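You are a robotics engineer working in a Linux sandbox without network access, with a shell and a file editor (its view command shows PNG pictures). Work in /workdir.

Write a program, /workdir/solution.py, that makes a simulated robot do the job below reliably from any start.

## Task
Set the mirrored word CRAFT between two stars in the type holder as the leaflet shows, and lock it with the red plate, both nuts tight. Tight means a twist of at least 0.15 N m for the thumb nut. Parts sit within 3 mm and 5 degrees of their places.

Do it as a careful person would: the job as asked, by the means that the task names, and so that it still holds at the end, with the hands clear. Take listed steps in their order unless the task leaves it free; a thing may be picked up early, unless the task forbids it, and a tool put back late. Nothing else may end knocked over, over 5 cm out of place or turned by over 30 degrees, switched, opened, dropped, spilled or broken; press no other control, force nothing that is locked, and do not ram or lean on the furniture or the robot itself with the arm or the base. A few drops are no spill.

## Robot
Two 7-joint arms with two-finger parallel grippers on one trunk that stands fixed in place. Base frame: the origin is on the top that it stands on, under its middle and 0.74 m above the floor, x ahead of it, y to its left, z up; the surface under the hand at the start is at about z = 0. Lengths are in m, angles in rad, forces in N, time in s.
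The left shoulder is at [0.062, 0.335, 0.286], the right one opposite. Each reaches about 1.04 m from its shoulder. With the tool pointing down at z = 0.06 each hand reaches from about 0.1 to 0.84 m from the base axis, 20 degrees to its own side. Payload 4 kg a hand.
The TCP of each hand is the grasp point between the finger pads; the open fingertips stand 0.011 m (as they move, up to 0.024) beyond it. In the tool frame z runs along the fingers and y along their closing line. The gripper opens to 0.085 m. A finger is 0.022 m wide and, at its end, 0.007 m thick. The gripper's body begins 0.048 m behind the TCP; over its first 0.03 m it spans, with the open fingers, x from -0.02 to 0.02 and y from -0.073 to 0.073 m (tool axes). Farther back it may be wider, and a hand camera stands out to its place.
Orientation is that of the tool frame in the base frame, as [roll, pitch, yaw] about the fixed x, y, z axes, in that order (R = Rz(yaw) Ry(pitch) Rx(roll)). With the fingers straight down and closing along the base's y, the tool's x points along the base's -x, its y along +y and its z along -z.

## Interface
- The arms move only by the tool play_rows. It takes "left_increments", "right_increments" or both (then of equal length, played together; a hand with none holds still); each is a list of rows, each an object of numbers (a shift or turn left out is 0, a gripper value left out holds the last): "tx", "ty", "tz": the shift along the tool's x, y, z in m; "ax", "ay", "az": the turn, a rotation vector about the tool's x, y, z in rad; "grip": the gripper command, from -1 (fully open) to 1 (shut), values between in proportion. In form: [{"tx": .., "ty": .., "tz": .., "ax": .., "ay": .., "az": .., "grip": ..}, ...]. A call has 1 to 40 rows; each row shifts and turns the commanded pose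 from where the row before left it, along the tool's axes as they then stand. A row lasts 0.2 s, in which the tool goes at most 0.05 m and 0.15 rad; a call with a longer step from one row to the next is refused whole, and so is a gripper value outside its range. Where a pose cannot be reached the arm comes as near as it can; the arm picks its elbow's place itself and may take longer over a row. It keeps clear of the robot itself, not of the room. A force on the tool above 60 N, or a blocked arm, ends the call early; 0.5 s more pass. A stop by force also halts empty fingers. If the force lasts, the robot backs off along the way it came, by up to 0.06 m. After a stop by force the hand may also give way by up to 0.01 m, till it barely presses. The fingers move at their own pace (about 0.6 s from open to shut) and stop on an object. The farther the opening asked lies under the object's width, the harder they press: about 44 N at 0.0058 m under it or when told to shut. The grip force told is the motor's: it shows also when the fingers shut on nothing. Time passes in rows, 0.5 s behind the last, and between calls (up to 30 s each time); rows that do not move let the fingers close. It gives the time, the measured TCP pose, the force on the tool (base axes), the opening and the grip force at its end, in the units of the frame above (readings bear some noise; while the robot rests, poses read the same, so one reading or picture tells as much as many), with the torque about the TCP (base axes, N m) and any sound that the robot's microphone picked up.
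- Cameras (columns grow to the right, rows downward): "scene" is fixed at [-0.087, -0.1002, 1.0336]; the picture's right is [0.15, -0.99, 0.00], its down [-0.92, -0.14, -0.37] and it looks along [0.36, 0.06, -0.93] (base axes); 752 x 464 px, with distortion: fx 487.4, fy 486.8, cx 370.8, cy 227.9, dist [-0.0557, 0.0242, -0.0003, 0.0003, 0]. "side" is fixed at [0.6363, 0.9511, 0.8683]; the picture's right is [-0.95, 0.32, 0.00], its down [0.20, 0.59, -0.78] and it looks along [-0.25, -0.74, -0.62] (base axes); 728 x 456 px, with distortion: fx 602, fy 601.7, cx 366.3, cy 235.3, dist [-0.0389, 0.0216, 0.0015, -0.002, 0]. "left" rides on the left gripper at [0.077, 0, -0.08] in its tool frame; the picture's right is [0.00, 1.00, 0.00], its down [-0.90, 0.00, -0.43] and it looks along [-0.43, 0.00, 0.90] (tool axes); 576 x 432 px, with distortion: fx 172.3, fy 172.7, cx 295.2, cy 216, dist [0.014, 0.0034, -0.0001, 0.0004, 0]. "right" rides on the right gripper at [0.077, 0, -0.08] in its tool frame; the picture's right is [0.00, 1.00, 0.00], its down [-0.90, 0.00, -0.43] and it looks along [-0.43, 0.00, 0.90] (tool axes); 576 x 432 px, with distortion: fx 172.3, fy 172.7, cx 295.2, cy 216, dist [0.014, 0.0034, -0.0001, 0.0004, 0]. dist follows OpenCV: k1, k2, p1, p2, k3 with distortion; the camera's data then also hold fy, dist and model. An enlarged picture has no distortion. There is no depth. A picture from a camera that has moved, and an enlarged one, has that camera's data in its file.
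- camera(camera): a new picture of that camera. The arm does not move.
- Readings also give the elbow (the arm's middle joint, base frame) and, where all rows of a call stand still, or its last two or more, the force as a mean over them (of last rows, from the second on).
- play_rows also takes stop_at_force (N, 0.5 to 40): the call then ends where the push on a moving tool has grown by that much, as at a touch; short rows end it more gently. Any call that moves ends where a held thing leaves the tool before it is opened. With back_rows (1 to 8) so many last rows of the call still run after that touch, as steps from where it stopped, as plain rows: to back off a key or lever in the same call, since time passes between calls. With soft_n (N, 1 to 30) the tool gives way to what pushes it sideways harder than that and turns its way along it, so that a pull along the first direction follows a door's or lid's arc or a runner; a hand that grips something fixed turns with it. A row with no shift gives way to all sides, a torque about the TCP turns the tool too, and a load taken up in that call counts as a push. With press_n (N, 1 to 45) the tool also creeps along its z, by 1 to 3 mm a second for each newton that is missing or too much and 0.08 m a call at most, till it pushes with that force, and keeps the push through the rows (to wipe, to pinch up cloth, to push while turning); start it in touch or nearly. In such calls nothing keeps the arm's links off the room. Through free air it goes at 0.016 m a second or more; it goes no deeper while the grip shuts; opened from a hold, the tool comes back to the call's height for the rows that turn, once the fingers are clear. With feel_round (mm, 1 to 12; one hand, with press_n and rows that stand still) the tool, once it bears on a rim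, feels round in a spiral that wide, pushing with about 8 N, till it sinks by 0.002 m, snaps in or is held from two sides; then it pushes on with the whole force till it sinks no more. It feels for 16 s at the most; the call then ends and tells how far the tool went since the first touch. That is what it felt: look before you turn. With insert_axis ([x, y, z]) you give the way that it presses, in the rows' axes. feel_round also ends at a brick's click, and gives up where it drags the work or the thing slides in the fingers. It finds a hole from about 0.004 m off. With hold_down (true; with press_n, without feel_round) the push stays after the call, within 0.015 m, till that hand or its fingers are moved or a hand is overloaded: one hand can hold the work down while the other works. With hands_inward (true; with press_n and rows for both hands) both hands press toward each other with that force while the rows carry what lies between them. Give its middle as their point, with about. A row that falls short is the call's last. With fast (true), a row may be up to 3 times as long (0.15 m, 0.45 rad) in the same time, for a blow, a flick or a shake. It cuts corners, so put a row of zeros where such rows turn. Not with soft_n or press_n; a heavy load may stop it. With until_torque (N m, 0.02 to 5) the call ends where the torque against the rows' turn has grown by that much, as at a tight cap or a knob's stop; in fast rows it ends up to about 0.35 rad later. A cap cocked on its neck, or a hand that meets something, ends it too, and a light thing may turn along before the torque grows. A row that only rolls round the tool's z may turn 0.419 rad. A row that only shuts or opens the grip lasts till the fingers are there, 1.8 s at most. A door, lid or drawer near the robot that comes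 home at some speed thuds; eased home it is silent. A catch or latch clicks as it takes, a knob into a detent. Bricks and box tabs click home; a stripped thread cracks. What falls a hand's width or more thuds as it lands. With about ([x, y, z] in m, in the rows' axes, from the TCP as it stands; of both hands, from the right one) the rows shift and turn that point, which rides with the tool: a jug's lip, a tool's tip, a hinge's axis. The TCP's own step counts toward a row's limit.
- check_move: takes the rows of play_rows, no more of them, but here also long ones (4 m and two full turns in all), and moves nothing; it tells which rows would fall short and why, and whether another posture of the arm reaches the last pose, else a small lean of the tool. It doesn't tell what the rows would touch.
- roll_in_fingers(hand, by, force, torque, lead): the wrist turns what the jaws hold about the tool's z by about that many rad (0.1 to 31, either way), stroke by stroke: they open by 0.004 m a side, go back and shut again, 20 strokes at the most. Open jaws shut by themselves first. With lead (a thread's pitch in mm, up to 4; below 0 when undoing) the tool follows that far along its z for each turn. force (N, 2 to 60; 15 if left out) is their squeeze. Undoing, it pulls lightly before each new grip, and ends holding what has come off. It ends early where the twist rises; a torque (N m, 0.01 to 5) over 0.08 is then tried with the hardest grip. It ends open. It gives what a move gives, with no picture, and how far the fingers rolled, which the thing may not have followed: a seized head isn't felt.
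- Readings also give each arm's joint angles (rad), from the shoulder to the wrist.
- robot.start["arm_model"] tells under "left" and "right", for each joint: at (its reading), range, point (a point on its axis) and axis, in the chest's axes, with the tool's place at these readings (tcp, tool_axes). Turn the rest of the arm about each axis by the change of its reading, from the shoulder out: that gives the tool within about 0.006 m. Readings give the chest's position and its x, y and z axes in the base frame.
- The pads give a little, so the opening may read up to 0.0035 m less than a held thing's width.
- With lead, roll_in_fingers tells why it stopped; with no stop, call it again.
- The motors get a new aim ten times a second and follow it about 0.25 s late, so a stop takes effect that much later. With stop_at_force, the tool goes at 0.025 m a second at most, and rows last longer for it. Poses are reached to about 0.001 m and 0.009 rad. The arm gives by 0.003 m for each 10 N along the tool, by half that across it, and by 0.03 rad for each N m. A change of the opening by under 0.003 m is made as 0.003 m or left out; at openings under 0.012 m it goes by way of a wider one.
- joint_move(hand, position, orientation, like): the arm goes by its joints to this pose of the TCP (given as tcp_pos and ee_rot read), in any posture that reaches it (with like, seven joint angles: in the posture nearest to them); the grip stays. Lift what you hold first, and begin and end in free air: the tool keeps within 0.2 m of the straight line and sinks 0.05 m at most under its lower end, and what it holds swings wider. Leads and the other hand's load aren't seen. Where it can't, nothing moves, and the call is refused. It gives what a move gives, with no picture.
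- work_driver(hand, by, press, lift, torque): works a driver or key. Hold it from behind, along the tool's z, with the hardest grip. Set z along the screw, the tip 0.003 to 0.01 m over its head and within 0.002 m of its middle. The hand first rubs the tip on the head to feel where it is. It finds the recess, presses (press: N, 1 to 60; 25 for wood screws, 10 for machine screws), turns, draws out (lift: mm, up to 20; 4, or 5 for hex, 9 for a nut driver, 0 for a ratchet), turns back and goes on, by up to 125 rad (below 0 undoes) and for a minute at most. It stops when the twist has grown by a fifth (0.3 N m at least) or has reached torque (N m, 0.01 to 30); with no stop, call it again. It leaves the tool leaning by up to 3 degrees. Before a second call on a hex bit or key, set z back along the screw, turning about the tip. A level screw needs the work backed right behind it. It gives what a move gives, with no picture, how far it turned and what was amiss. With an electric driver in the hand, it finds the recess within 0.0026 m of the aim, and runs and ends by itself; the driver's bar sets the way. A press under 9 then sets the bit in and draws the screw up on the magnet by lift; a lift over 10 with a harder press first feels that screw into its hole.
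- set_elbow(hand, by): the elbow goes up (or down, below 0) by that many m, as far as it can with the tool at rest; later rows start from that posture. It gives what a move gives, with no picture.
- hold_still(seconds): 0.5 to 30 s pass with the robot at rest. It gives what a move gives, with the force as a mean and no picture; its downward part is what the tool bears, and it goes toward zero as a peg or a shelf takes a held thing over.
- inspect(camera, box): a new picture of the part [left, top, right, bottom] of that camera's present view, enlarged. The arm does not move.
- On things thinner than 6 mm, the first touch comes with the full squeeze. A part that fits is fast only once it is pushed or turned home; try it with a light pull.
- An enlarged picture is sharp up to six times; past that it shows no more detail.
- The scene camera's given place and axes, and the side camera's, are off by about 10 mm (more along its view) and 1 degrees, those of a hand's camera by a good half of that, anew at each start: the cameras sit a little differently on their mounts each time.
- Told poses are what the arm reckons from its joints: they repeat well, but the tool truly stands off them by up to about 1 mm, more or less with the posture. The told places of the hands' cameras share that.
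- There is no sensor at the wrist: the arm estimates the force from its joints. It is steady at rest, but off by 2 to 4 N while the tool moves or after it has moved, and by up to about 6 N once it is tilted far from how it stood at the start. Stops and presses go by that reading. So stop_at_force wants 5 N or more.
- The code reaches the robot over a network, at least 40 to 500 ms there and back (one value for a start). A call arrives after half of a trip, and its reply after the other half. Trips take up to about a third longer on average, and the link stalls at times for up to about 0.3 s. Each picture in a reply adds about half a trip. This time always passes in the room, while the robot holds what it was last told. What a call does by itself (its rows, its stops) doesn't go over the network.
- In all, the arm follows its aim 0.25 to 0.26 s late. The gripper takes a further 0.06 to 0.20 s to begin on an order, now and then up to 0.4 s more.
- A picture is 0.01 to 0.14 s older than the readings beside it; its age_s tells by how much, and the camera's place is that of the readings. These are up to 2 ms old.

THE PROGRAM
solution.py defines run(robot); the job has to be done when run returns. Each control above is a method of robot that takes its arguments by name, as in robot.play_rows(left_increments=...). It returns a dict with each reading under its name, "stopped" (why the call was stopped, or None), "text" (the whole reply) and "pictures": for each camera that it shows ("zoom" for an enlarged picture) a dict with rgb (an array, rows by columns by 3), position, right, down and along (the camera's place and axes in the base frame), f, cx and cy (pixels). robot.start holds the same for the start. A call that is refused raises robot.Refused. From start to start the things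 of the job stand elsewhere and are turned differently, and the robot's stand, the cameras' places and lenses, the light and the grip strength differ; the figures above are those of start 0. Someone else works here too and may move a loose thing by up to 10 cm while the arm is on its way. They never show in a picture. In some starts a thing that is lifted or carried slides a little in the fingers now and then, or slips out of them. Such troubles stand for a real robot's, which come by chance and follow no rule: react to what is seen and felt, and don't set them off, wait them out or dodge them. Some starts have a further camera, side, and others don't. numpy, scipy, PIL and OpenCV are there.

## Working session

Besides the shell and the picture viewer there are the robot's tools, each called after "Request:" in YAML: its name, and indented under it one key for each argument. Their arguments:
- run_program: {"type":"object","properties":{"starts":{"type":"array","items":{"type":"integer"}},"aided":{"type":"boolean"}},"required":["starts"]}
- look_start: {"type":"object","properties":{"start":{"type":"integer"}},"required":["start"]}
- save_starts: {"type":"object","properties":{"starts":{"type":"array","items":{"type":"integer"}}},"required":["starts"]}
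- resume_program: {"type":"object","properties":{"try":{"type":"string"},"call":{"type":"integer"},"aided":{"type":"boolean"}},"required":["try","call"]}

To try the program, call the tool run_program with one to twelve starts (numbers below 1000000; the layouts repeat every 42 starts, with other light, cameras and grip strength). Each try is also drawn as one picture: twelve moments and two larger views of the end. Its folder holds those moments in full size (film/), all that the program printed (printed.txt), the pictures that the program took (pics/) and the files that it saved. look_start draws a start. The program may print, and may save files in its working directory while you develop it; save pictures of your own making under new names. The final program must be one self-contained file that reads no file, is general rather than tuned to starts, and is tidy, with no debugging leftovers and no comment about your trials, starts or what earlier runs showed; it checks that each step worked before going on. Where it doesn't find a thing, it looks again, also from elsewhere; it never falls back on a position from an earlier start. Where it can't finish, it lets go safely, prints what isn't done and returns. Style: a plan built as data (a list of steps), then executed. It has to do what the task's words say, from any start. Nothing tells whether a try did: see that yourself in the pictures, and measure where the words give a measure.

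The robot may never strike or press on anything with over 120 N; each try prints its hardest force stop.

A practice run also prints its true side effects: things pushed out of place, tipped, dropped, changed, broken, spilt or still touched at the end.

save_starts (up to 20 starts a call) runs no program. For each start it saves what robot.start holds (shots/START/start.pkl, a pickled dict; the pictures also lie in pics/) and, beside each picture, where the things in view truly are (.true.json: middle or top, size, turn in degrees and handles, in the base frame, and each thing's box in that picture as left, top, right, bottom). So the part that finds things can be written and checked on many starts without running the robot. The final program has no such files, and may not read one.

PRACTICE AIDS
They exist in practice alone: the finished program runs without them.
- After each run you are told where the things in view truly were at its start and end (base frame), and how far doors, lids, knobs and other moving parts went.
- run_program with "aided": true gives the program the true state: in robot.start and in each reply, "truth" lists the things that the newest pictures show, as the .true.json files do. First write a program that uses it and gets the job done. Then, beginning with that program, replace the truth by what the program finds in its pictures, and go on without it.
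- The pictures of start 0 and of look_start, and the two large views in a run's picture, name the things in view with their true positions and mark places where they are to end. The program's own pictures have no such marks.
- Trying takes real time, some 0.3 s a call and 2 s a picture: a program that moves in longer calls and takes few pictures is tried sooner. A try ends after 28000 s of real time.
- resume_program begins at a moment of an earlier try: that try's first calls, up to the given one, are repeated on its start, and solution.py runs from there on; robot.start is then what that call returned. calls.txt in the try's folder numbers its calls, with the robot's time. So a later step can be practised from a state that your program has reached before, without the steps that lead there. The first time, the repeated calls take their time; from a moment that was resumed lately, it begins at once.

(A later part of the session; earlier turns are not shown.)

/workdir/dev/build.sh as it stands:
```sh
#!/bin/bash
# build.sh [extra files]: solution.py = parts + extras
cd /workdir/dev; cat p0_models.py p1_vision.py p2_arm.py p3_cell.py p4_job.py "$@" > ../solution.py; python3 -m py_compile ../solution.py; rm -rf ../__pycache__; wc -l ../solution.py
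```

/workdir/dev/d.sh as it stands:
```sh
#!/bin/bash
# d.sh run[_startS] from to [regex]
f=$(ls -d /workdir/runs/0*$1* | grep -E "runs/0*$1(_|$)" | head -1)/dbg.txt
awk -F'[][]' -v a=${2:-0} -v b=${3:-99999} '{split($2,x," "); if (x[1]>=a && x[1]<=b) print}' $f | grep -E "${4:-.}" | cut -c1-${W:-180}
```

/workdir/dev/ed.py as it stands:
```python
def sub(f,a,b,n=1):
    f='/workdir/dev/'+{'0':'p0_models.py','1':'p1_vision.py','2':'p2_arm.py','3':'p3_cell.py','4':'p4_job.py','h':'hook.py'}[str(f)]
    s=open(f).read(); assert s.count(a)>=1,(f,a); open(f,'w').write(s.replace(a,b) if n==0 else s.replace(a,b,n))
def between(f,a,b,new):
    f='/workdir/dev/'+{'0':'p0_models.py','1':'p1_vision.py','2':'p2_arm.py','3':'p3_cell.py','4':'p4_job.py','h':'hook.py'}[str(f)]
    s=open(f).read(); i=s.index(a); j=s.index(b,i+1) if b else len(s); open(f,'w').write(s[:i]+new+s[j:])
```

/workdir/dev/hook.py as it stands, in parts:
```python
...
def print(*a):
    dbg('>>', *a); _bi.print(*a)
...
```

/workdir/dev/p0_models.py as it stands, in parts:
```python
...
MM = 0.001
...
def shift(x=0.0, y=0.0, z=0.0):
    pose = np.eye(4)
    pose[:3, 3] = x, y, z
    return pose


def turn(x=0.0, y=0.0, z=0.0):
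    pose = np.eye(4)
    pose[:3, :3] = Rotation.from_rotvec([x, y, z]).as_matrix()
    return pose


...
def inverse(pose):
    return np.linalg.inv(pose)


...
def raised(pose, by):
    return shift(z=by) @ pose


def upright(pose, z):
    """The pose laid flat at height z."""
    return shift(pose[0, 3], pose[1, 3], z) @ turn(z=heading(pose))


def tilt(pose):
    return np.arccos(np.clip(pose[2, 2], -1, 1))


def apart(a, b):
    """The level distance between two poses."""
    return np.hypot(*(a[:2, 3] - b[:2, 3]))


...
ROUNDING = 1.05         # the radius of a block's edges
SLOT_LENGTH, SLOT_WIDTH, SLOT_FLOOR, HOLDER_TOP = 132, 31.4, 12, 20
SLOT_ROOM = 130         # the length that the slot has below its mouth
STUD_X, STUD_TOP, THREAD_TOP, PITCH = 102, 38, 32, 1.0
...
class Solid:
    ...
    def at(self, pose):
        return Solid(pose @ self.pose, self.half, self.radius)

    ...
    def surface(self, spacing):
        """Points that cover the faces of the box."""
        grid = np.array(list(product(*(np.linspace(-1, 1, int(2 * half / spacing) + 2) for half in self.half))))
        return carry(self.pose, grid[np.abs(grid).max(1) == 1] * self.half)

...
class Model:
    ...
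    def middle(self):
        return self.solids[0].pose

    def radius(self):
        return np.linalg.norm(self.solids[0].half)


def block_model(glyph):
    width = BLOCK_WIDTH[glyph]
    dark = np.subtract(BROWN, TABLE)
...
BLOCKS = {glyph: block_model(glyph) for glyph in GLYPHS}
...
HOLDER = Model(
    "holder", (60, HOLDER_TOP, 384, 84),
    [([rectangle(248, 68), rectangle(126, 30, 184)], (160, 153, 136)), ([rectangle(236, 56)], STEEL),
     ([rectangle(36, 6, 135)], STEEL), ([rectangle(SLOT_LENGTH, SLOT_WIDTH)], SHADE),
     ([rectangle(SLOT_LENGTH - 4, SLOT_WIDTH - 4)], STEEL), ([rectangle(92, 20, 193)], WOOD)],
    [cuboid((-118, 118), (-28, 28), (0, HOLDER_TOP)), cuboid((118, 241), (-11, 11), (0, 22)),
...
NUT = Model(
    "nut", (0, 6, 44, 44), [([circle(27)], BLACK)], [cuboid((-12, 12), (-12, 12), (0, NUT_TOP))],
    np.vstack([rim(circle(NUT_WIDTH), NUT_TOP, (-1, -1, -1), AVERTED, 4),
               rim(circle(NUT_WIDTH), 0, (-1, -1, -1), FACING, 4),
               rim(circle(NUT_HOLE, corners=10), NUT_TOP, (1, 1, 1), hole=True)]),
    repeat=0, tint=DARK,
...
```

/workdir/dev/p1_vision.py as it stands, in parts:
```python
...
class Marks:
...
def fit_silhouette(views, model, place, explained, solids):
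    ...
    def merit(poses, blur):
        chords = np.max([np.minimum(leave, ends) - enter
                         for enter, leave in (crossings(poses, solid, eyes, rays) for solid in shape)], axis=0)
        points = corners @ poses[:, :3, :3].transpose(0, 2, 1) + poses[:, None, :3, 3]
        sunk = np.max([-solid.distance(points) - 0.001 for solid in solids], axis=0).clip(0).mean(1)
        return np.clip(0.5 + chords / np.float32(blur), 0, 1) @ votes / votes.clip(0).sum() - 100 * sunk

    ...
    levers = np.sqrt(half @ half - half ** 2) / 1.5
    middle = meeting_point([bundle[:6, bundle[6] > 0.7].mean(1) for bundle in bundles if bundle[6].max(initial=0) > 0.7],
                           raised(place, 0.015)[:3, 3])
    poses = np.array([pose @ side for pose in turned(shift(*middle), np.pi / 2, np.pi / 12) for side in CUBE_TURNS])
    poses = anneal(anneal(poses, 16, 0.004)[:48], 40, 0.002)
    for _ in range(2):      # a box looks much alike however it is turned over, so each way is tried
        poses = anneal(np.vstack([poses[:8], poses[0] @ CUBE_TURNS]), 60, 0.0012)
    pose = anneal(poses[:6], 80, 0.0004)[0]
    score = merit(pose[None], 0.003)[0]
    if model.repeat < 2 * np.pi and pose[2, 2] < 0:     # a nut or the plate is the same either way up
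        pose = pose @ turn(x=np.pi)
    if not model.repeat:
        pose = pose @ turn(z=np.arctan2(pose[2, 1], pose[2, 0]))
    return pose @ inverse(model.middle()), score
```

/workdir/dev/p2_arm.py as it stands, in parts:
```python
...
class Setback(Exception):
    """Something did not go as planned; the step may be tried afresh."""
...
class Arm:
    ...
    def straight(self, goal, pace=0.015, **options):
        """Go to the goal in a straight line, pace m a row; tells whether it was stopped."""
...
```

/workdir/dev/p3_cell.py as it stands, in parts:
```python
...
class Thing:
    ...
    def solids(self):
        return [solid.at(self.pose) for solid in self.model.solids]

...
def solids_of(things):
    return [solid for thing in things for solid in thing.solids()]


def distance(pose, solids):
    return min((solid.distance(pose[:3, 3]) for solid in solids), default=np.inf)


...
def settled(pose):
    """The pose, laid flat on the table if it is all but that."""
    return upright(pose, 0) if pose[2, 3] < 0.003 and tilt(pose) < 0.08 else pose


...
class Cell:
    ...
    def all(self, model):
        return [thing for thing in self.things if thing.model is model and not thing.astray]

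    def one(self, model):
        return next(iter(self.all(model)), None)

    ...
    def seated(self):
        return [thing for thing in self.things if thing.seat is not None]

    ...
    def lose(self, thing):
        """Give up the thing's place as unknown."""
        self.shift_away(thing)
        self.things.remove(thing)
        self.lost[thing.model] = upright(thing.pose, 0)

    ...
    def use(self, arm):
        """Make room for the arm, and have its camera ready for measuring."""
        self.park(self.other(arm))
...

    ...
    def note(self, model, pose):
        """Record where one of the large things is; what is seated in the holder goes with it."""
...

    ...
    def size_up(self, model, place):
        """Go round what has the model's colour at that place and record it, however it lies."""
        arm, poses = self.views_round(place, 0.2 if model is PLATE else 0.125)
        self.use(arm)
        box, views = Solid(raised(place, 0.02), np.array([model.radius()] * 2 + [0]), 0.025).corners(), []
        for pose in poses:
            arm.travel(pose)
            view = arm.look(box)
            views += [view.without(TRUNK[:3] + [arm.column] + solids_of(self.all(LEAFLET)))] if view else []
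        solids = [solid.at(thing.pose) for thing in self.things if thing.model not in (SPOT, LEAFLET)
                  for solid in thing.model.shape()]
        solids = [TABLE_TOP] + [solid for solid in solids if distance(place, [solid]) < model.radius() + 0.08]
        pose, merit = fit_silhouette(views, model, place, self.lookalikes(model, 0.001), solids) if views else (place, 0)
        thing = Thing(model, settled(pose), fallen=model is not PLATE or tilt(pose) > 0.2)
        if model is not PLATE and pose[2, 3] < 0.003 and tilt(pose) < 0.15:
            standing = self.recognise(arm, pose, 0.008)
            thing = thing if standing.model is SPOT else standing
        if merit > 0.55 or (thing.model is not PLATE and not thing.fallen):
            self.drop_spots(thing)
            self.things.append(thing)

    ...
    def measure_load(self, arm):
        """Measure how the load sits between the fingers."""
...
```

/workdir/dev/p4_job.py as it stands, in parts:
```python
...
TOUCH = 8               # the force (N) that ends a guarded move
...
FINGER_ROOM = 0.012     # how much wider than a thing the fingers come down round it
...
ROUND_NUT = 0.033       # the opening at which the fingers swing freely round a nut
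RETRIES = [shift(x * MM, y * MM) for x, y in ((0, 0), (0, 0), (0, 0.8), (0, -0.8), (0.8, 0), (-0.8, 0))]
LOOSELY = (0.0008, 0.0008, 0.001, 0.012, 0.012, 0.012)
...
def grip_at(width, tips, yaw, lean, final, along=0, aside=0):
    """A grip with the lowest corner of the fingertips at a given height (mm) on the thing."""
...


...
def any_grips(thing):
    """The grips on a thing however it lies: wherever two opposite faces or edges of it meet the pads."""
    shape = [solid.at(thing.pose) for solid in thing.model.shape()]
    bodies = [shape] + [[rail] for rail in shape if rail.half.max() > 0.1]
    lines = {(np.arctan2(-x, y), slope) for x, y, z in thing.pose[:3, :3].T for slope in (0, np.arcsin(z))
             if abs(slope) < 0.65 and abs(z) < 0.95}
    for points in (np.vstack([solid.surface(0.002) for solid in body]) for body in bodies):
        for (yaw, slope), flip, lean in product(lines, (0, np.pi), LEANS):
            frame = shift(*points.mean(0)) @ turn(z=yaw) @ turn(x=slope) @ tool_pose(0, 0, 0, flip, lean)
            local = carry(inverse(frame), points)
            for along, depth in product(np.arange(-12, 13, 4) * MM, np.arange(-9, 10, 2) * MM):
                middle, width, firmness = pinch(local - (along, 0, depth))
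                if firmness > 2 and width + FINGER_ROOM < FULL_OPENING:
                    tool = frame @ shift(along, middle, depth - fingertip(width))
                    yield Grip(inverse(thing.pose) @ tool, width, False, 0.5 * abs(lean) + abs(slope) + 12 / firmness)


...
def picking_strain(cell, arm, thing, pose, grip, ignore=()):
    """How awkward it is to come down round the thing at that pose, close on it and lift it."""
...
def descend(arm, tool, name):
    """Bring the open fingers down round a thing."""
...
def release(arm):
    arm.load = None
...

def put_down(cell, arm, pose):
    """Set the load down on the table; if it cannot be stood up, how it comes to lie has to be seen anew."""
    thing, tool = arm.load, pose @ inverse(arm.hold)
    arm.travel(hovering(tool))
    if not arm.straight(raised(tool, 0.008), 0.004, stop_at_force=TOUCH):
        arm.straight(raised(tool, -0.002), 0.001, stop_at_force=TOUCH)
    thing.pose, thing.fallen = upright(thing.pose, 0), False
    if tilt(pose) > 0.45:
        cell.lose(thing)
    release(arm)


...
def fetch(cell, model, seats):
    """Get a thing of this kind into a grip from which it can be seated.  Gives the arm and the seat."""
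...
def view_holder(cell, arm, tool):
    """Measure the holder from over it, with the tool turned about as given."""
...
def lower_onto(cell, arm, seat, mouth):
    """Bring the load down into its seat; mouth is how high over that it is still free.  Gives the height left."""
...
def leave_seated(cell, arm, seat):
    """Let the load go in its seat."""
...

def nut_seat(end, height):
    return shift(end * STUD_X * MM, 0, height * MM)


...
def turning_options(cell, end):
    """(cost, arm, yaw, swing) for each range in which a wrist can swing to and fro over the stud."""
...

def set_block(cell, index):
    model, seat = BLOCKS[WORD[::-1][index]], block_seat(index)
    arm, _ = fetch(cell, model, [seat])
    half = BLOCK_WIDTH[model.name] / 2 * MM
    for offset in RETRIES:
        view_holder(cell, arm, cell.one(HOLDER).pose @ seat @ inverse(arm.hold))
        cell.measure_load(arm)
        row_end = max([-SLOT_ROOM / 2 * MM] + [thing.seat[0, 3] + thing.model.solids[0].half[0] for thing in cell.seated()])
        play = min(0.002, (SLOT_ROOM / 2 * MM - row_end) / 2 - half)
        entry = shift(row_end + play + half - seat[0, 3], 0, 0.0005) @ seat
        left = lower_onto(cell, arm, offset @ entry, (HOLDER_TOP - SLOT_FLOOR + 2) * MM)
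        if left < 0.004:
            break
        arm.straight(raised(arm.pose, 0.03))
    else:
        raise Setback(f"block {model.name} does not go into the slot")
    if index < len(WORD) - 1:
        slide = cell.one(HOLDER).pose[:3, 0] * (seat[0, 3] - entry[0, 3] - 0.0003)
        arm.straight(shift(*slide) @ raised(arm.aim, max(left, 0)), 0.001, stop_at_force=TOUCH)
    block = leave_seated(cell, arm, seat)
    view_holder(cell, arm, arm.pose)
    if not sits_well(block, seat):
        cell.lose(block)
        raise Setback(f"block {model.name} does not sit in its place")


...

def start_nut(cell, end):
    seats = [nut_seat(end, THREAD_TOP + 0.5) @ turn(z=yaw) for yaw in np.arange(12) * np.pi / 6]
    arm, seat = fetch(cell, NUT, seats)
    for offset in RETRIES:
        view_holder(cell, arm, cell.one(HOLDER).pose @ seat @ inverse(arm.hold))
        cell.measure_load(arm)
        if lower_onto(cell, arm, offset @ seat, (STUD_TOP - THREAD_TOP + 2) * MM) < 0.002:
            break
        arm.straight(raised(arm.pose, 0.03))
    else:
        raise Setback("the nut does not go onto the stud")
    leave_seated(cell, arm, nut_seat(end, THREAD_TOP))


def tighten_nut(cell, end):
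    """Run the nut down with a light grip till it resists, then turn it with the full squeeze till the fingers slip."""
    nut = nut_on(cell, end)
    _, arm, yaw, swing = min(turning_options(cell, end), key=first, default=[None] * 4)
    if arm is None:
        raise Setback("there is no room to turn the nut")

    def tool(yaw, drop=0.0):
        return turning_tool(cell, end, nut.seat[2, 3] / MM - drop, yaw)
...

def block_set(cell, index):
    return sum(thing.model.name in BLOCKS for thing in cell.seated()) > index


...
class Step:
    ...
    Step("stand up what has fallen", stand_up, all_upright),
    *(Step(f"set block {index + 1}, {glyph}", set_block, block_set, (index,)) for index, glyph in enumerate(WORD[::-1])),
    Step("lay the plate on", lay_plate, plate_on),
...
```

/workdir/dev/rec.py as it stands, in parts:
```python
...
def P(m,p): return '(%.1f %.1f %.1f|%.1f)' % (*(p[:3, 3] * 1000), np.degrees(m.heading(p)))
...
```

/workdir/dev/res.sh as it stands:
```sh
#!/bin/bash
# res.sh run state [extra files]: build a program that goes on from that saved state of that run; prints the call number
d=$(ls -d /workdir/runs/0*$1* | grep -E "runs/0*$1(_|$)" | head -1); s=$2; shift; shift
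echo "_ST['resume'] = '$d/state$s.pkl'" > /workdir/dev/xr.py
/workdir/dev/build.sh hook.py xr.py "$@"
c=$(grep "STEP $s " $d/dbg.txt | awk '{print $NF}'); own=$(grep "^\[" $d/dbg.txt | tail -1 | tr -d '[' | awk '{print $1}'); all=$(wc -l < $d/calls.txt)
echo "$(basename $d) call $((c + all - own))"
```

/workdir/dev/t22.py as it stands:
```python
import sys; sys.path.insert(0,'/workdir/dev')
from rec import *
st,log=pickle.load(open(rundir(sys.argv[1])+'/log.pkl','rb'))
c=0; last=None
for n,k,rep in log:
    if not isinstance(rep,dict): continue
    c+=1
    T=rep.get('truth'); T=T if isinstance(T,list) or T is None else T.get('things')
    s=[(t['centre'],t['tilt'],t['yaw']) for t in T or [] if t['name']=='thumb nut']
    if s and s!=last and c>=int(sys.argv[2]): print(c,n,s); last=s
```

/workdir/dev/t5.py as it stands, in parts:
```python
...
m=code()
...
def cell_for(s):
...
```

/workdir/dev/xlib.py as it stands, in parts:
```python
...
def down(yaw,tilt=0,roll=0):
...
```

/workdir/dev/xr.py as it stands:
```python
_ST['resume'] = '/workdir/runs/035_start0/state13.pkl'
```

Request:
resume_program:
  try: "035_start0"
  call: 1433
  aided: true

```text
start 0: the program ran to its end; ended at 2314 s after 15 calls; force stops 0; side effects: none; picture: runs/036_start0/film.png
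truly, at the start (base frame, m): type holder middle [0.239, -0.086, 0.019], turned -173.0 degrees; star type block middle [0.339, 0.111, 0.014], turned 58.0 degrees; letter t type block middle [0.279, 0.048, 0.014], turned -157.0 degrees; letter f type block middle [0.327, 0.289, 0.014], turned 39.0 degrees; letter a type block middle [0.336, 0.032, 0.014], turned 11.0 degrees; letter r type block middle [0.364, 0.36, 0.014], turned 128.0 degrees; letter c type block middle [0.17, 0.001, 0.014], turned -129.0 degrees; star type block middle [0.206, 0.171, 0.014], turned -134.0 degrees; keeper plate middle [0.342, -0.312, 0.015], turned -107.0 degrees; thumb nut middle [0.15, -0.177, 0.006], turned -32.0 degrees; thumb nut middle [0.195, -0.255, 0.006], turned -55.0 degrees; leaflet middle [0.592, 0.034, 0.133], turned -88.0 degrees; plate rest middle [0.342, -0.312, 0.006], turned -107.0 degrees; letter l type block middle [0.34, 0.22, 0.014], turned -87.0 degrees; eraser middle [0.67, -0.55, 0.006], turned -104.0 degrees; letter k type block middle [0.27, 0.16, 0.014], turned -93.0 degrees
truly, at the end (base frame, m): type holder middle [0.239, -0.086, 0.019], turned -173.0 degrees; star type block middle [0.245, -0.085, 0.026], turned -173.0 degrees; letter t type block middle [0.339, -0.073, 0.026], turned -173.0 degrees; letter f type block middle [0.322, -0.076, 0.026], turned -173.0 degrees; letter a type block middle [0.303, -0.078, 0.026], turned -173.0 degrees; letter r type block middle [0.282, -0.081, 0.026], turned -173.0 degrees; letter c type block middle [0.262, -0.083, 0.026], turned -173.0 degrees; star type block middle [0.356, -0.071, 0.026], turned -173.0 degrees; keeper plate middle [0.3, -0.078, 0.023], turned -172.0 degrees; thumb nut middle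 [0.303, 0.009, 0.006], turned 167.0 degrees; thumb nut middle [0.4, -0.066, 0.032], turned 41.0 degrees; leaflet middle [0.592, 0.034, 0.133], turned -88.0 degrees; plate rest middle [0.342, -0.312, 0.006], turned -107.0 degrees; letter k type block middle [0.27, 0.16, 0.014], turned -93.0 degrees; letter l type block middle [0.34, 0.22, 0.014], turned -87.0 degrees
time: 2305.8
left_tcp_pos: [0.2842, 0.6123, 0.2006]
left_ee_rot: [-3.142, 0.0, 0.899]
left_wrist_force: [0.5, -1.0, -1.7]
left_mean force: [0.49, -0.99, -1.81]
left_wrist_torque: [0.1, -0.13, 0.04]
left_grip_width: 0.012
left_finger_force: 0.0
left_joint angles: [-0.152, 0.344, 0.977, 1.963, -0.337, 1.007, 0.387]
left_elbow: [0.204, 0.3597, 0.6801]
right_tcp_pos: [0.3999, -0.065, 0.0542]
right_ee_rot: [-3.13, 0.005, -3.098]
right_wrist_force: [1.2, -0.5, 0.1]
right_mean force: [1.13, -0.56, 0.12]
right_wrist_torque: [0.09, 0.0, 0.07]
right_grip_width: 0.0368
right_finger_force: 0.1
right_joint
[{'name': 'thumb nut', 'centre': [0.303, 0.009, 0.006], 'size': [0.025, 0.024, 0.012], 'yaw': 167.0, 'tilt': 0, 'foot_top_z': [0.0, 0.012]}, {'name': 'thumb nut', 'centre': [0.4, -0.066, 0.051], 'size': [0.025, 0.024, 0.012], 'yaw': 41.0, 'tilt': 180, 'foot_top_z': [0.045, 0.057]}]
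Done: t
real time 76, sim 2314, calls 15, pictures 3
```

```bash
cd /workdir/dev && python3 - <<'E'
from ed import *
sub(0,'''    def radius(self):
        return np.linalg.norm(self.solids[0].half)
''','''    def radius(self):
        return np.linalg.norm(self.solids[0].half)

    def turned_over(self, pose):
        return pose @ self.middle() @ turn(x=np.pi) @ inverse(self.middle())
''')
sub(1,'''    score = merit(pose[None], 0.003)[0]
    if model.repeat < 2 * np.pi and pose[2, 2] < 0:     # a nut or the plate is the same either way up
        pose = pose @ turn(x=np.pi)
''','''    score = merit(pose[None], 0.003)[0]
''')
sub(3,"self.lost[thing.model] = upright(thing.pose, 0)","self.lost[thing.model] = thing.pose")
sub(3,'''        thing = Thing(model, settled(pose), fallen=''','''        up = self.lost[model][:3, 2] if model is NUT else (0, 0, 1)
        if model.name not in BLOCKS and pose[:3, 2] @ up < 0:       # their outline is the same either way up
            pose = model.turned_over(pose)
        thing = Thing(model, settled(pose), fallen=''')
sub(4,'''    thing.pose, thing.fallen = upright(thing.pose, 0), False
    if tilt(pose) > 0.45:
        cell.lose(thing)
''','''    if tilt(pose) > 0.45:
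        cell.lose(thing)
    thing.pose, thing.fallen = upright(thing.pose, 0), False
''')
between(4,'def start_nut','def tighten_nut','''def start_nut(cell, end):
    """Set a nut on its stud.  It has to stop on the thread, which it slides over if it is upside down."""
    seats = [nut_seat(end, THREAD_TOP - 4) @ turn(z=yaw) for yaw in np.arange(12) * np.pi / 6]
    arm, seat = fetch(cell, NUT, seats)
    for offset in RETRIES:
        view_holder(cell, arm, cell.one(HOLDER).pose @ seat @ inverse(arm.hold))
        cell.measure_load(arm)
        left = lower_onto(cell, arm, offset @ seat, (STUD_TOP - THREAD_TOP + 6.5) * MM)
        if left < 0.0065:
            break
        arm.straight(raised(arm.pose, 0.03))
    else:
        raise Setback("the nut does not go onto the stud")
    if left < 0.002:
        arm.hold = NUT.turned_over(arm.hold)
        raise Setback("the nut is upside down")
    leave_seated(cell, arm, nut_seat(end, THREAD_TOP))


''')
sub(4,'''    lines = {(np.arctan2(-x, y), slope) for x, y, z in thing.pose[:3, :3].T for slope in (0, np.arcsin(z))
             if abs(slope) < 0.65 and abs(z) < 0.95}
''','''    normals = {tuple(axis.round(6)) for solid in shape for axis in solid.pose[:3, :3].T}
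    lines = {(np.arctan2(-x, y), slope) for x, y, z in normals for slope in (0, np.arcsin(z))
             if abs(slope) < 0.65 and abs(z) < 0.95}
''')
E
grep -n "lost" p*.py; cat t21.py t14.py t6.py t5.py; grep -h "STEP" ../runs/035_start0/dbg.txt
```

```text
p2_arm.py:201:                lost, self.load = self.load, None
p2_arm.py:202:                self.cell.lose(lost)
p2_arm.py:203:                raise Setback(f"the {lost.model.name} slipped out of the fingers")
p3_cell.py:108:        self.lost = {}          # for each kind of thing that has gone missing, where it was last
p3_cell.py:137:        self.lost[thing.model] = thing.pose
p3_cell.py:329:        last, tried = self.lost[model], []
p3_cell.py:356:        up = self.lost[model][:3, 2] if model is NUT else (0, 0, 1)
p4_job.py:375:        if model in cell.lost and model.tint:
p4_job.py:383:        cell.lost.update({model: shift(0.4) for model in cell.missing() if model not in cell.lost})
from t14 import *
import ss
for r,k,st in ((34,12,106),(34,0,100),(31,4,103),(31,3,101),(31,1,100)):
    S=ss.sils(r); c=state(r,st); c.things=[t for t in c.things if not t.fallen]
    for a in c.arms: a.mishaps=[]
    s=S[k]; p,_=ss.m.fit_silhouette(s['views'](),s['model'],s['place'],s['ex'],s['so'])
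    th=m.Thing(MOD[s['model'].name],m.settled(p),fallen=True); c.things.append(th); p=th.pose
    t=time.time(); n=len(list(m.any_grips(th))); t1=time.time()
    cost,_,arm,g=m.best_rescue(c,th)
    print(k,n,'cost %.1f'%cost,'%.1fs %.1fs'%(t1-t,time.time()-t1),arm and (arm.side,arm.posture(p@g.pose),'w %.1f gc %.1f'%(g.width*1e3,g.cost),'res %.0f'%np.degrees(m.tilt(next(m.rightings(th.model,g)))),'tip',m.carry(p@g.pose,(0,0,m.fingertip(g.width)))*1e3))
# t14.py run state: plan the rescue offline
import sys,time; sys.path.insert(0,'/workdir/dev')
from rec import *
m=code()
MOD={x.name:x for x in (*m.BLOCKS.values(),m.SPOT,m.HOLDER,m.PLATE,m.REST,m.NUT,m.LEAFLET)}
def state(r,k):
    things,arms,rest,active,start,readings=pickle.load(open(rundir(r)+f'/state{k}.pkl','rb'))
    class R: pass
    R.start=start; c=m.Cell(R)
    c.things=[m.Thing(**{**t,'model':MOD[t['model']]}) for t in things]
    for arm,d in zip(c.arms,arms): arm.__dict__.update(d)
    c.__dict__.update(rest); c.readings.update(readings); c.lost={MOD[a]:b for a,b in c.lost.items()}
    c.active=next((a for a in c.arms if a.side==active),None); return c
if __name__=='__main__':
  from ss import sils
  import ss
  S=sils(31)
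  for k,st in ((0,2),(1,100),(2,100),(3,101),(4,103)):
    c=state(31,st); c.things=[t for t in c.things if not t.fallen]
    s=S[k]; p,_=ss.m.fit_silhouette(s['views'](),s['model'],s['place'],s['ex'],s['so'])
    th=m.Thing(MOD[s['model'].name],p,fallen=True); c.things.append(th)
    t=time.time(); n=len(list(m.any_grips(th))); t1=time.time()
    cost,_,arm,g=m.best_rescue(c,th)
    print(k,n,'cost %.1f'%cost,'%.1fs %.1fs'%(t1-t,time.time()-t1),arm and (arm.side,arm.posture(p@g.pose),'w %.1f gc %.1f'%(g.width*1e3,g.cost),'res %.0f'%np.degrees(m.tilt(next(m.rightings(th.model,g))))))
import sys; sys.path.insert(0,'/workdir/dev')
from t5 import *
def why(c,th,top=6):
    res=[]
    for arm in c.arms:
        for g in m.grips_for(th.model):
            tool=th.pose@g.pose; ob=c.obstacles(arm,[th],other_parked=True); solids,berths=zip(*ob)
            q=np.array([arm.posture(p) for p in (tool,m.raised(tool,m.HOVER))])
            lim,gap=arm.slack(q,solids,m.hand_balls(g.width+0.014))
            room=(gap/berths).min(0)
            res.append((min(lim.min()/0.06,room.min()-0.25),arm.side,np.round(q[0],2),g.width,'lim',lim.min(0).argmin(),round(lim.min(),3),'solid',room.argmin(),np.round(gap[:,room.argmin()],3)))
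    for r in sorted(res,key=lambda r:-r[0])[:top]: print(*r)
c=cell_for(3); c.things=[t for t in c.things if t.model.name not in 'TFA']; why(c,c.one(m.BLOCKS['R']),10)
c=cell_for(20); c.things=[t for t in c.things if t.model.name not in 'TFARC*']; why(c,min(c.all(m.NUT),key=lambda t:t.pose[0,3]),10)
import sys, time, pickle; sys.path.insert(0,'/workdir/dev')
from rec import *
import glob, json
m=code()
def things(s):
    T={}
    for f in glob.glob(f'/workdir/shots/{s}/**/*.true.json',recursive=True):
        d=json.load(open(f)); d=d if isinstance(d,list) else d.get('things',d)
        for t in d: T[(t['name'],tuple(t['centre']))]=t
    return list(T.values())
class R:
    def __init__(s,k): s.start=pickle.load(open(f'/workdir/shots/{k}/start.pkl','rb'))
def cell_for(s):
    c=m.Cell(R(s))
    for t in things(s):
        n=t['name']; p=m.shift(*t['centre'][:2])@m.turn(z=np.radians(t['yaw']))
        if n=='type holder': c.things.append(m.Thing(m.HOLDER,p@m.shift(-0.0605)))
        elif n=='keeper plate': c.things.append(m.Thing(m.PLATE,m.raised(p,0.012))); c.things.append(m.Thing(m.REST,p))
        elif n=='thumb nut': c.things.append(m.Thing(m.NUT,m.shift(*t['centre'][:2])))
        elif n=='leaflet': c.things.append(m.Thing(m.LEAFLET,p@m.shift(0,-0.02)))
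        elif 'type block' in n: c.things.append(m.Thing(m.BLOCKS['*' if 'star' in n else n.split()[1].upper()],p))
    return c
if __name__=='__main__':
  for s in map(int,sys.argv[1:]):
    c=cell_for(s); out=[]; t0=time.time()
    jobs=[(m.BLOCKS[g],[m.block_seat(i)]) for i,g in enumerate(m.WORD[::-1])]+[(m.PLATE,[m.shift(z=.02)@m.turn(z=y) for y in (0,np.pi)])]
    jobs+=[(m.NUT,[m.shift(e*.102,0,.0325)@m.turn(z=y) for y in np.arange(12)*np.pi/6]) for e in (-1,1)]
    for model,seats in jobs:
        if not c.loose(model) or not c.all(m.HOLDER): out.append(model.name+':unseen'); continue
        w=model.name+':'
        try:
            for _ in range(3):
                th,arm,grip,goal=m.choose(c,model,seats); c.active=arm
                st=m.picking_strain(c,arm,th,th.pose,grip); w+=arm.side[0]
                if grip.final:
                    st2=m.placing_strain(c,arm,th,grip,goal); w+='' if max(st,st2)<1 else '(%.1f,%.1f)'%(st,st2)
                    th.seat=goal; th.pose=c.one(m.HOLDER).pose@goal; break
                w+='[%d]>'%np.degrees(arm.posture(th.pose@grip.pose)[4]); th.pose=goal
        except m.Setback as e: w+='FAIL'
        out.append(w)
    print(s,' '.join(out),'%.0fs'%(time.time()-t0),flush=True)
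[  0   0   0.0] STEP 1 at call 0
[ 21   7 1486.3] STEP 2 at call 21
[ 37   7 1532.0] STEP 10 at call 37
[ 52  10 1554.2] STEP 100 at call 52
[109  22 1642.0] STEP 101 at call 109
[165  34 1740.2] STEP 102 at call 165
[236  54 1842.8] STEP 11 at call 236
[249  55 1864.4] STEP 103 at call 249
[304  66 1947.5] STEP 104 at call 304
[357  76 2033.3] STEP 105 at call 357
[444  96 2157.7] STEP 106 at call 444
[497 111 2227.1] STEP 13 at call 497
[519 116 2259.9] STEP 15 at call 519
```

```bash
cd /workdir/dev && ./res.sh 35 106
```

```text
2146 ../solution.py
035_start0 call 1380
```

Request:
resume_program:
  try: "035_start0"
  call: 1380
  aided: true

```text
start 0: the program ran to its end; ended at 2773 s after 341 calls; force stops 0; side effects: none; picture: runs/037_start0/film.png
truly, at the start (base frame, m): type holder middle [0.239, -0.086, 0.019], turned -173.0 degrees; star type block middle [0.339, 0.111, 0.014], turned 58.0 degrees; letter t type block middle [0.279, 0.048, 0.014], turned -157.0 degrees; letter f type block middle [0.327, 0.289, 0.014], turned 39.0 degrees; letter a type block middle [0.336, 0.032, 0.014], turned 11.0 degrees; letter r type block middle [0.364, 0.36, 0.014], turned 128.0 degrees; letter c type block middle [0.17, 0.001, 0.014], turned -129.0 degrees; star type block middle [0.206, 0.171, 0.014], turned -134.0 degrees; keeper plate middle [0.342, -0.312, 0.015], turned -107.0 degrees; thumb nut middle [0.15, -0.177, 0.006], turned -32.0 degrees; thumb nut middle [0.195, -0.255, 0.006], turned -55.0 degrees; leaflet middle [0.592, 0.034, 0.133], turned -88.0 degrees; plate rest middle [0.342, -0.312, 0.006], turned -107.0 degrees; letter l type block middle [0.34, 0.22, 0.014], turned -87.0 degrees; eraser middle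 [0.67, -0.55, 0.006], turned -104.0 degrees; letter k type block middle [0.27, 0.16, 0.014], turned -93.0 degrees
truly, at the end (base frame, m): type holder middle [0.239, -0.086, 0.019], turned -172.0 degrees; star type block middle [0.245, -0.085, 0.026], turned -173.0 degrees; letter t type block middle [0.339, -0.073, 0.026], turned -172.0 degrees; letter f type block middle [0.322, -0.075, 0.026], turned -172.0 degrees; letter a type block middle [0.303, -0.077, 0.026], turned -172.0 degrees; letter r type block middle [0.282, -0.081, 0.026], turned -172.0 degrees; letter c type block middle [0.263, -0.083, 0.026], turned -172.0 degrees; star type block middle [0.356, -0.071, 0.026], turned -172.0 degrees; keeper plate middle [0.3, -0.078, 0.023], turned -172.0 degrees; thumb nut middle [0.199, -0.092, 0.032], turned 138.0 degrees; thumb nut middle [0.401, -0.065, 0.032], turned -13.0 degrees; plate rest middle [0.342, -0.312, 0.006], turned -107.0 degrees; eraser middle [0.67, -0.55, 0.006], turned -104.0 degrees; letter l type block middle [0.34, 0.22, 0.014], turned -87.0 degrees
Done: find the parts
Setback in 'put a nut on the stud at the free end': the nut is upside down
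Done: find the parts
Done: stand up what has fallen
Done: find the parts
Done: stand up what has fallen
Done: put a nut on the stud at the free end
Done: tighten the nut at the free end
Done: put a nut on the stud at the handle
Done: tighten the nut at the handle
Done: take the hands away
real time 574, sim 2773, calls 341, pictures 49
```

```bash
cd /workdir/dev && W=200 ./d.sh 37 0 9999 '>>|SIL|truth|lower_onto|choose|recognise nut|TAKE|ROLL|STOP|SOUND|measure_holder' | cut -c1-170; python3 t22.py 37 0 | awk 'NR%6==0' | tail -22 | cut -c1-120
```

```text
[ 26   8 2187.7] SIL nut 7 views merit 0.95 centre [303.1    8.27   5.93] tilt 178 up [ 0.03  0.   -1.  ] (3.0s)
[ 26   8 2187.7]    truth thumb nut [303.   9.   6.] tilt 0 yaw 167.0
[ 27   9 2187.7] recognise nut (303.1 8.3 0.0|-74.4) 
[ 30  10 2195.8] >> Done: find the parts
[ 30  10 2195.8] choose nut (422.2 58.4 0.0|-84.7) right final True q [ 0.53  0.82  0.03 -1.77  0.   -0.  ] goal (-102.0 0.0 28.0|90.0) 
[ 34  11 2201.1] recognise nut (421.5 58.2 0.0|-84.7) 
[ 43  14 2211.5] measure_holder True (299.4 -78.7 0.0|-172.5) seats *(55.5 -0.4 12.0|-0.7) *(-57.1 0.2 12.0|-0.1) T(-40.1 -0.4 12.0|-0.1) F(-22.6 -0.0 12.0|0.0) A(-3.0 -0
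[ 49  15 2221.1] lower_onto left 0.37 load in holder [-0.89 -0.17 0.37|1.2 2.5 1.4] F [-0.1, -0.3, 1.7] (7.3s)
[ 49  15 2221.1] >> Setback in 'put a nut on the stud at the free end': the nut is upside down
[ 80  23 2262.3] SIL nut 7 views merit 0.95 centre [391.06  24.42   6.24] tilt 3 up [0.06 0.   1.  ] (2.7s)
[ 80  23 2262.3]    truth thumb nut [391.  24.   6.] tilt 180 yaw 117.0
[ 83  24 2267.3] >> Done: find the parts
[ 86  24 2277.3] TAKE nut right w 24 q [ 0.45  1.1   0.03  1.66 -0.42 -0.  ] cost 2.5 strain 0.0 residual 98
[ 97  24 2305.0] >> Done: stand up what has fallen
[123  32 2331.9] SIL nut 7 views merit 0.94 centre [419.57  26.13  11.72] tilt 87 up [1.   0.   0.05] (2.0s)
[123  32 2331.9]    truth thumb nut [420.  27.  12.] tilt 90 yaw -136.0
[126  33 2336.6] >> Done: find the parts
[129  33 2345.4] TAKE nut right w 23 q [ 0.51  0.68  0.03 -1.5  -0.14 -0.  ] cost 1.7 strain 0.0 residual 23
[140  33 2369.1] >> Done: stand up what has fallen
[140  33 2369.1] choose nut (420.5 30.3 0.0|134.8) right final True q [ 0.51  0.79  0.03  1.57  0.   -0.  ] goal (-102.0 0.0 28.0|120.0) 
[144  34 2376.8] recognise nut (420.5 31.1 0.0|134.8) 
[153  37 2390.4] measure_holder True (299.4 -78.4 0.0|-172.5) seats *(55.6 -0.3 12.0|-0.6) *(-57.0 0.3 12.0|0.1) T(-40.0 -0.3 12.0|-0.1) F(-22.5 0.1 12.0|-0.1) A(-2.9 -0.
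[160  38 2401.4] STOP stopped in row 7 (right hand): the force on the tool changed by as much as was asked; the commanded pose now lies on the row's line, as far along as
[160  38 2401.4] lower_onto left 3.77 load in holder [-0.23 -0.01 3.77|-2.1 -0.6 1.7] F [-0.4, -1.2, 1.0] (7.2s)
[162  38 2404.0] >> Done: put a nut on the stud at the free end
[168  41 2411.2] measure_holder True (299.6 -78.2 0.0|-172.4) seats *(55.7 -0.2 12.0|-0.6) *(-57.0 0.4 12.0|-0.1) T(-40.0 -0.2 12.0|-0.1) F(-22.5 0.2 12.0|0.0) A(-2.9 -0.
[229  41 2539.3] ROLL {'hand': 'right', 'by': np.float64(2.4179938779914942), 'torque': 0.16, 'lead': 1.0} 2.409 2
[231  41 2553.6] STOP the twist at the wrist rose to the torque asked for
[231  41 2553.6] ROLL {'hand': 'right', 'by': np.float64(2.4179938779914942), 'torque': 0.16, 'lead': 1.0} 0.017 2
[238  41 2566.3] STOP stopped in row 8 (right hand): the force on the tool changed by as much as was asked; the commanded pose now lies on the row's line, as far along as
[239  41 2567.6] >> Done: tighten the nut at the free end
[239  41 2567.6] choose nut (303.1 8.3 0.0|-74.4) left final True q [ 0.4  -0.92  0.03 -1.95  0.   -0.  ] goal (102.0 0.0 28.0|90.0) 
[245  42 2580.9] recognise nut (301.9 8.8 0.0|-74.4) 
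[254  45 2590.5] measure_holder True (299.4 -78.0 0.0|-172.4) seats *(55.9 -0.2 12.0|-0.6) *(-56.6 0.4 12.0|0.0) T(-39.6 -0.3 12.0|0.2) F(-22.2 0.1 12.0|0.0) A(-2.6 -0.4 
[260  46 2599.2] STOP stopped in row 7 (left hand): the force on the tool changed by as much as was asked; the commanded pose now lies on the row's line, as far along as 
[260  46 2599.2] lower_onto left 3.82 load in holder [-0.87 0.44 3.82|-0.5 -1.2 -0.6] F [0.0, -4.7, 1.2] (5.9s)
[262  46 2601.9] >> Done: put a nut on the stud at the handle
[268  49 2609.5] measure_holder True (299.0 -77.9 0.0|-172.4) seats *(55.8 -0.3 12.0|-0.6) *(-56.6 0.4 12.0|-0.1) T(-39.7 -0.3 12.0|-0.1) F(-22.2 0.1 12.0|0.2) A(-2.7 -0.
[329  49 2739.8] ROLL {'hand': 'left', 'by': np.float64(2.4179938779914942), 'torque': 0.16, 'lead': 1.0} 2.409 2
[331  49 2754.4] STOP the twist at the wrist rose to the torque asked for
[331  49 2754.4] ROLL {'hand': 'left', 'by': np.float64(2.4179938779914942), 'torque': 0.16, 'lead': 1.0} 0.035 2
[338  49 2765.9] STOP stopped in row 8 (left hand): the force on the tool changed by as much as was asked; the commanded pose now lies on the row's line, as far along as 
[339  49 2767.4] >> Done: tighten the nut at the handle
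[341  49 2773.1] >> Done: take the hands away
46 play_rows [([0.303, 0.009, 0.006], 0, 167.0), ([0.4, -0.065, 0.057], 179, -26.0)]
53 play_rows [([0.303, 0.009, 0.006], 0, 167.0), ([0.391, 0.029, 0.021], 148, 120.0)]
93 play_rows [([0.303, 0.009, 0.006], 0, 167.0), ([0.387, 0.064, 0.061], 108, -112.0)]
134 play_rows [([0.303, 0.009, 0.006], 0, 167.0), ([0.424, 0.021, 0.061], 90, -137.0)]
150 play_rows [([0.303, 0.009, 0.006], 0, 167.0), ([0.273, -0.045, 0.121], 0, 2.0)]
157 play_rows [([0.303, 0.009, 0.006], 0, 167.0), ([0.401, -0.066, 0.056], 0, 2.0)]
178 play_rows [([0.303, 0.009, 0.006], 0, 167.0), ([0.401, -0.065, 0.037], 0, 69.0)]
197 play_rows [([0.303, 0.009, 0.006], 0, 167.0), ([0.401, -0.065, 0.036], 0, -146.0)]
218 play_rows [([0.303, 0.009, 0.006], 0, 167.0), ([0.401, -0.065, 0.033], 0, 70.0)]
235 play_rows [([0.303, 0.009, 0.006], 0, 167.0), ([0.401, -0.065, 0.032], 0, -14.0)]
257 play_rows [([0.198, -0.091, 0.056], 0, 158.0), ([0.401, -0.065, 0.032], 0, -14.0)]
277 play_rows [([0.199, -0.092, 0.038], 0, 4.0), ([0.401, -0.065, 0.032], 0, -13.0)]
293 play_rows [([0.199, -0.092, 0.036], 0, 146.0), ([0.401, -0.065, 0.032], 0, -13.0)]
314 play_rows [([0.199, -0.092, 0.034], 0, 2.0), ([0.401, -0.065, 0.032], 0, -13.0)]
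331 roll_in_fingers [([0.199, -0.092, 0.032], 0, 141.0), ([0.401, -0.065, 0.032], 0, -13.0)]
```

```bash
cd /workdir/dev && cat > t23.py <<'E'
from t5 import *
for s in range(42):
    c=cell_for(s)
    if not c.all(m.HOLDER): print(s,'no holder'); continue
    H=c.one(m.HOLDER).pose; c.things=[t for t in c.things if t.model in (m.HOLDER,m.LEAFLET,m.REST) or t.model.name in 'KL']
    out=[]
    for e in (-1,1):
        p=(H@m.nut_seat(e,0))[:3,3]
        o=min(m.turning_options(c,e),key=m.first,default=None)
        out.append('%s d %s %s'%(np.round(p[:2]*1e3),[int(1e3*np.hypot(*(p-a.shoulder)[:2])) for a in c.arms],o and '%.1f %s sw %.1f'%(o[0],o[1].side,o[3])))
    print(s,' | '.join(out))
E
python3 t23.py
```

```text
0 [400. -66.] d [522, 430] -0.9 right sw 2.6 | [198. -91.] d [443, 275] -0.9 left sw 2.6
1 [330. 256.] d [280, 645] -0.9 right sw 2.6 | [337.  53.] d [392, 472] -0.9 right sw 2.6
2 [338.  -9.] d [437, 424] -0.9 left sw 2.6 | [ 327. -212.] d [604, 291] -0.9 left sw 2.6
3 [270. 202.] d [246, 571] -0.9 right sw 2.6 | [270.  -3.] d [393, 389] -0.9 left sw 2.6
4 [268. 110.] d [302, 486] -0.9 right sw 2.6 | [282. -93.] d [478, 324] -0.9 left sw 2.6
5 [590. -13.] d [631, 617] -0.9 right sw 2.6 | [387. -17.] d [476, 452] -0.9 right sw 2.6
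6 [362.  22.] d [431, 464] -0.9 right sw 2.6 | [565.   1.] d [603, 603] -0.9 left sw 2.6
7 [325. 158.] d [316, 555] -0.9 right sw 2.6 | [336. -45.] d [466, 396] -0.9 left sw 2.6
8 [ 459. -185.] d [652, 424] -0.9 right sw 2.6 | [470.  18.] d [515, 538] -0.9 right sw 2.6
9 [347. -32.] d [462, 413] -0.9 left sw 2.6 | [ 326. -235.] d [624, 282] -0.9 left sw 2.6
10 [318.  49.] d [381, 458] -0.9 right sw 2.6 | [ 325. -154.] d [552, 318] -0.9 left sw 2.6
11 [320.   0.] d [420, 420] -0.9 right sw 2.6 | [ 327. -203.] d [596, 295] -0.9 left sw 2.6
12 [626. -10.] d [659, 649] -0.9 right sw 2.6 | [422. -10.] d [496, 482] -0.9 left sw 2.6
13 [154.  59.] d [286, 400] 0.4 right sw 2.6 | [351.   6.] d [435, 444] -0.9 left sw 2.6
14 [294. 194.] d [270, 574] -0.9 right sw 2.6 | [305.  -9.] d [418, 403] -0.9 left sw 2.6
15 [574. -12.] d [617, 604] -0.9 right sw 2.6 | [371. -19.] d [467, 439] -0.9 right sw 2.6
16 [535.  16.] d [569, 587] -0.9 right sw 2.6 | [738.  37.] d [738, 771] None
17 [ 486. -134.] d [629, 468] -0.9 right sw 2.6 | [461.  68.] d [478, 565] -0.9 left sw 2.6
18 [304. 171.] d [291, 557] -0.9 right sw 2.6 | [273. -30.] d [418, 367] -0.9 left sw 2.6
19 [613. -49.] d [670, 620] -0.9 right sw 2.6 | [410. -42.] d [510, 453] -0.9 left sw 2.6
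20 [286. 248.] d [240, 621] -0.9 right sw 2.6 | [290.  45.] d [366, 439] -0.9 right sw 2.6
21 [350.  14.] d [428, 450] -0.9 right sw 2.6 | [ 325. -188.] d [581, 300] -0.9 left sw 2.6
22 [324.  60.] d [377, 470] -0.9 right sw 2.6 | [ 338. -143.] d [548, 334] -0.9 left sw 2.6
23 [553. -28.] d [609, 578] -0.9 right sw 2.6 | [350. -32.] d [463, 415] -0.9 right sw 2.6
24 [262. 107.] d [300, 481] -0.9 right sw 2.6 | [276. -96.] d [477, 318] -0.9 left sw 2.6
25 [344. 134.] d [344, 544] -0.9 right sw 2.6 | [344. -70.] d [490, 385] -0.9 left sw 2.6
26 [660. -44.] d [706, 664] -0.7 right sw 2.6 | [457. -23.] d [530, 501] -0.9 right sw 2.6
27 [334. 119.] d [345, 526] -0.9 right sw 2.6 | [327. -84.] d [492, 362] -0.9 left sw 2.6
28 [642.   1.] d [669, 669] -0.7 left sw 2.6 | [439.  -6.] d [506, 497] -0.9 left sw 2.6
29 [331.  49.] d [389, 466] -0.9 right sw 2.6 | [ 324. -154.] d [551, 316] -0.9 left sw 2.6
30 [280. 124.] d [300, 504] -0.9 right sw 2.6 | [276. -79.] d [463, 330] -0.9 left sw 2.6
31 [275. 205.] d [248, 576] -0.9 right sw 2.6 | [275.   1.] d [393, 394] -0.9 right sw 2.6
32 [ 308. -122.] d [515, 323] -0.9 left sw 2.6 | [329.  81.] d [366, 491] -0.9 right sw 2.6
33 [230. 108.] d [280, 469] -0.9 right sw 2.6 | [230. -96.] d [459, 288] -0.9 left sw 2.6
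34 [300. 141.] d [304, 528] -0.9 right sw 2.6 | [289. -62.] d [454, 352] -0.9 left sw 2.6
35 [320. 102.] d [346, 503] -0.9 right sw 2.6 | [ 320. -103.] d [504, 345] -0.9 left sw 2.6
36 [348.  18.] d [424, 451] -0.9 left sw 2.6 | [ 348. -186.] d [591, 321] -0.9 left sw 2.6
37 [313.  84.] d [352, 485] -0.9 right sw 2.6 | [ 313. -120.] d [515, 329] -0.9 left sw 2.6
38 [573. -43.] d [634, 587] -0.9 left sw 2.6 | [370. -29.] d [474, 431] -0.9 right sw 2.6
39 [353. -25.] d [460, 423] -0.9 left sw 2.6 | [ 339. -228.] d [624, 297] -0.9 left sw 2.6
40 [200. -96.] d [448, 272] -0.9 left sw 2.6 | [403. -82.] d [536, 423] -0.9 right sw 2.6
41 [ 297. -130.] d [517, 309] -0.9 left sw 2.6 | [328.  71.] d [373, 482] -0.9 right sw 2.6
```

```bash
cd /workdir/dev && python3 - <<'E'
from ed import *
sub(4,'''def nut_seat(end, height):''','''def stud_reach(cell, holder):
    """How far out an arm has to reach for the farther stud of a holder at that pose."""
    return max(min(apart(holder @ nut_seat(end, 0), shift(*arm.shoulder)) for arm in cell.arms) for end in (-1, 1))


def handier_place(cell):
    """If a stud is too far out for an upright hand: a clear place for the holder, close by, where it is not."""
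    holder = cell.one(HOLDER)
    if holder and stud_reach(cell, holder.pose) > UPRIGHT_REACH + 0.006:
        solids = solids_of(thing for thing in cell.things if thing is not holder and thing.seat is None)
        for length, angle in product((0.015, 0.025, 0.035, 0.042), np.arange(24) * np.pi / 12):
            pose = shift(length * np.cos(angle), length * np.sin(angle)) @ holder.pose
            outline = np.vstack([solid.at(pose).surface(0.01) for solid in HOLDER.solids])
            if stud_reach(cell, pose) < UPRIGHT_REACH and min(s.distance(outline).min() for s in solids) > 0.01:
                return pose
    return None


def nut_seat(end, height):''')
sub(4,'''def set_block(cell, index):''','''def draw_holder_near(cell):
    """Slide the holder over the table, held by its flanks."""
    holder, place = cell.one(HOLDER), handier_place(cell)
    grips = [grip_at(HOLDER_WIDTH, 6, yaw, 0, True, along) for yaw in (0, np.pi) for along in (0, -40, 40, -80, 80)]
    cost, arm, grip = min(((sum(picking_strain(cell, arm, holder, pose, grip, cell.seated()) for pose in (holder.pose, place))
                            + grip.cost, arm, grip) for arm in cell.arms for grip in grips), key=first)
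    if cost == np.inf:
        raise Setback("there is no way to take hold of the holder")
    slide = place @ inverse(holder.pose)
    cell.use(arm)
    arm.grip(grip.width + FINGER_ROOM)
    view_holder(cell, arm, holder.pose @ grip.pose)
    descend(arm, cell.one(HOLDER).pose @ grip.pose, "holder")
    arm.grip(0)
    start = arm.pose
    arm.straight(slide @ arm.aim, 0.003, stop_at_force=3 * TOUCH)
    cell.note(HOLDER, shift(*(arm.pose - start)[:2, 3]) @ cell.one(HOLDER).pose)
    release(arm)
    view_holder(cell, arm, arm.pose)


def set_block(cell, index):''')
sub(4,'''def block_set(cell, index):''','''def holder_handy(cell):
    return handier_place(cell) is None


def block_set(cell, index):''')
sub(4,'''    *(Step(f"set block''','''    Step("draw the holder within reach", draw_holder_near, holder_handy),
    *(Step(f"set block''')
sub(4,'''RETRIES =''','''UPRIGHT_REACH = 0.706   # how far from its shoulder a hand can work while it points straight down
RETRIES =''')
sub(0,"SLOT_LENGTH, SLOT_WIDTH, SLOT_FLOOR, HOLDER_TOP = 132, 31.4, 12, 20","HOLDER_WIDTH, HOLDER_TOP, SLOT_LENGTH, SLOT_WIDTH, SLOT_FLOOR = 56, 20, 132, 31.4, 12")
E
cat > t24.py <<'E'
from t5 import *
c=cell_for(16)
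for t in c.things: print(t.model.name,P(m,t.pose))
t=time.time(); p=m.handier_place(c); print(P(m,p),time.time()-t)
holder=c.one(m.HOLDER)
for arm in c.arms:
  for yaw in (0,np.pi):
    print([round(sum(m.picking_strain(c,arm,holder,q,m.grip_at(56,6,yaw,0,True,a)) for q in (holder.pose,p)),1) for a in (0,-40,40,-80,80)])
E
python3 t24.py; ./build.sh hook.py
```

```text
holder (636.8 26.7 0.0|6.0)
* (539.0 -44.0 0.0|75.0)
T (321.0 35.0 0.0|-75.0)
F (369.0 175.0 0.0|-166.0)
A (419.0 107.0 0.0|34.0)
R (444.0 -15.0 0.0|-173.0)
C (316.0 -146.0 0.0|-153.0)
* (545.0 -127.0 0.0|86.0)
plate (740.0 142.0 12.0|4.0)
plate rest (740.0 142.0 0.0|4.0)
nut (608.0 -85.0 0.0|-0.0)
nut (925.0 -5.0 0.0|-0.0)
leaflet (602.4 322.0 0.0|4.0)
K (390.0 20.0 0.0|-3.0)
L (330.0 90.0 0.0|3.0)
(606.5 44.2 0.0|6.0) 0.029387712478637695
[np.float64(0.0), np.float64(0.0), np.float64(0.4), np.float64(0.1), np.float64(1.4)]
[np.float64(1.3), np.float64(1.2), np.float64(1.9), np.float64(1.2), np.float64(3.0)]
[np.float64(0.4), np.float64(0.0), np.float64(1.5), np.float64(0.1), inf]
[np.float64(2.1), np.float64(1.6), np.float64(3.4), np.float64(1.6), inf]
2190 ../solution.py
```

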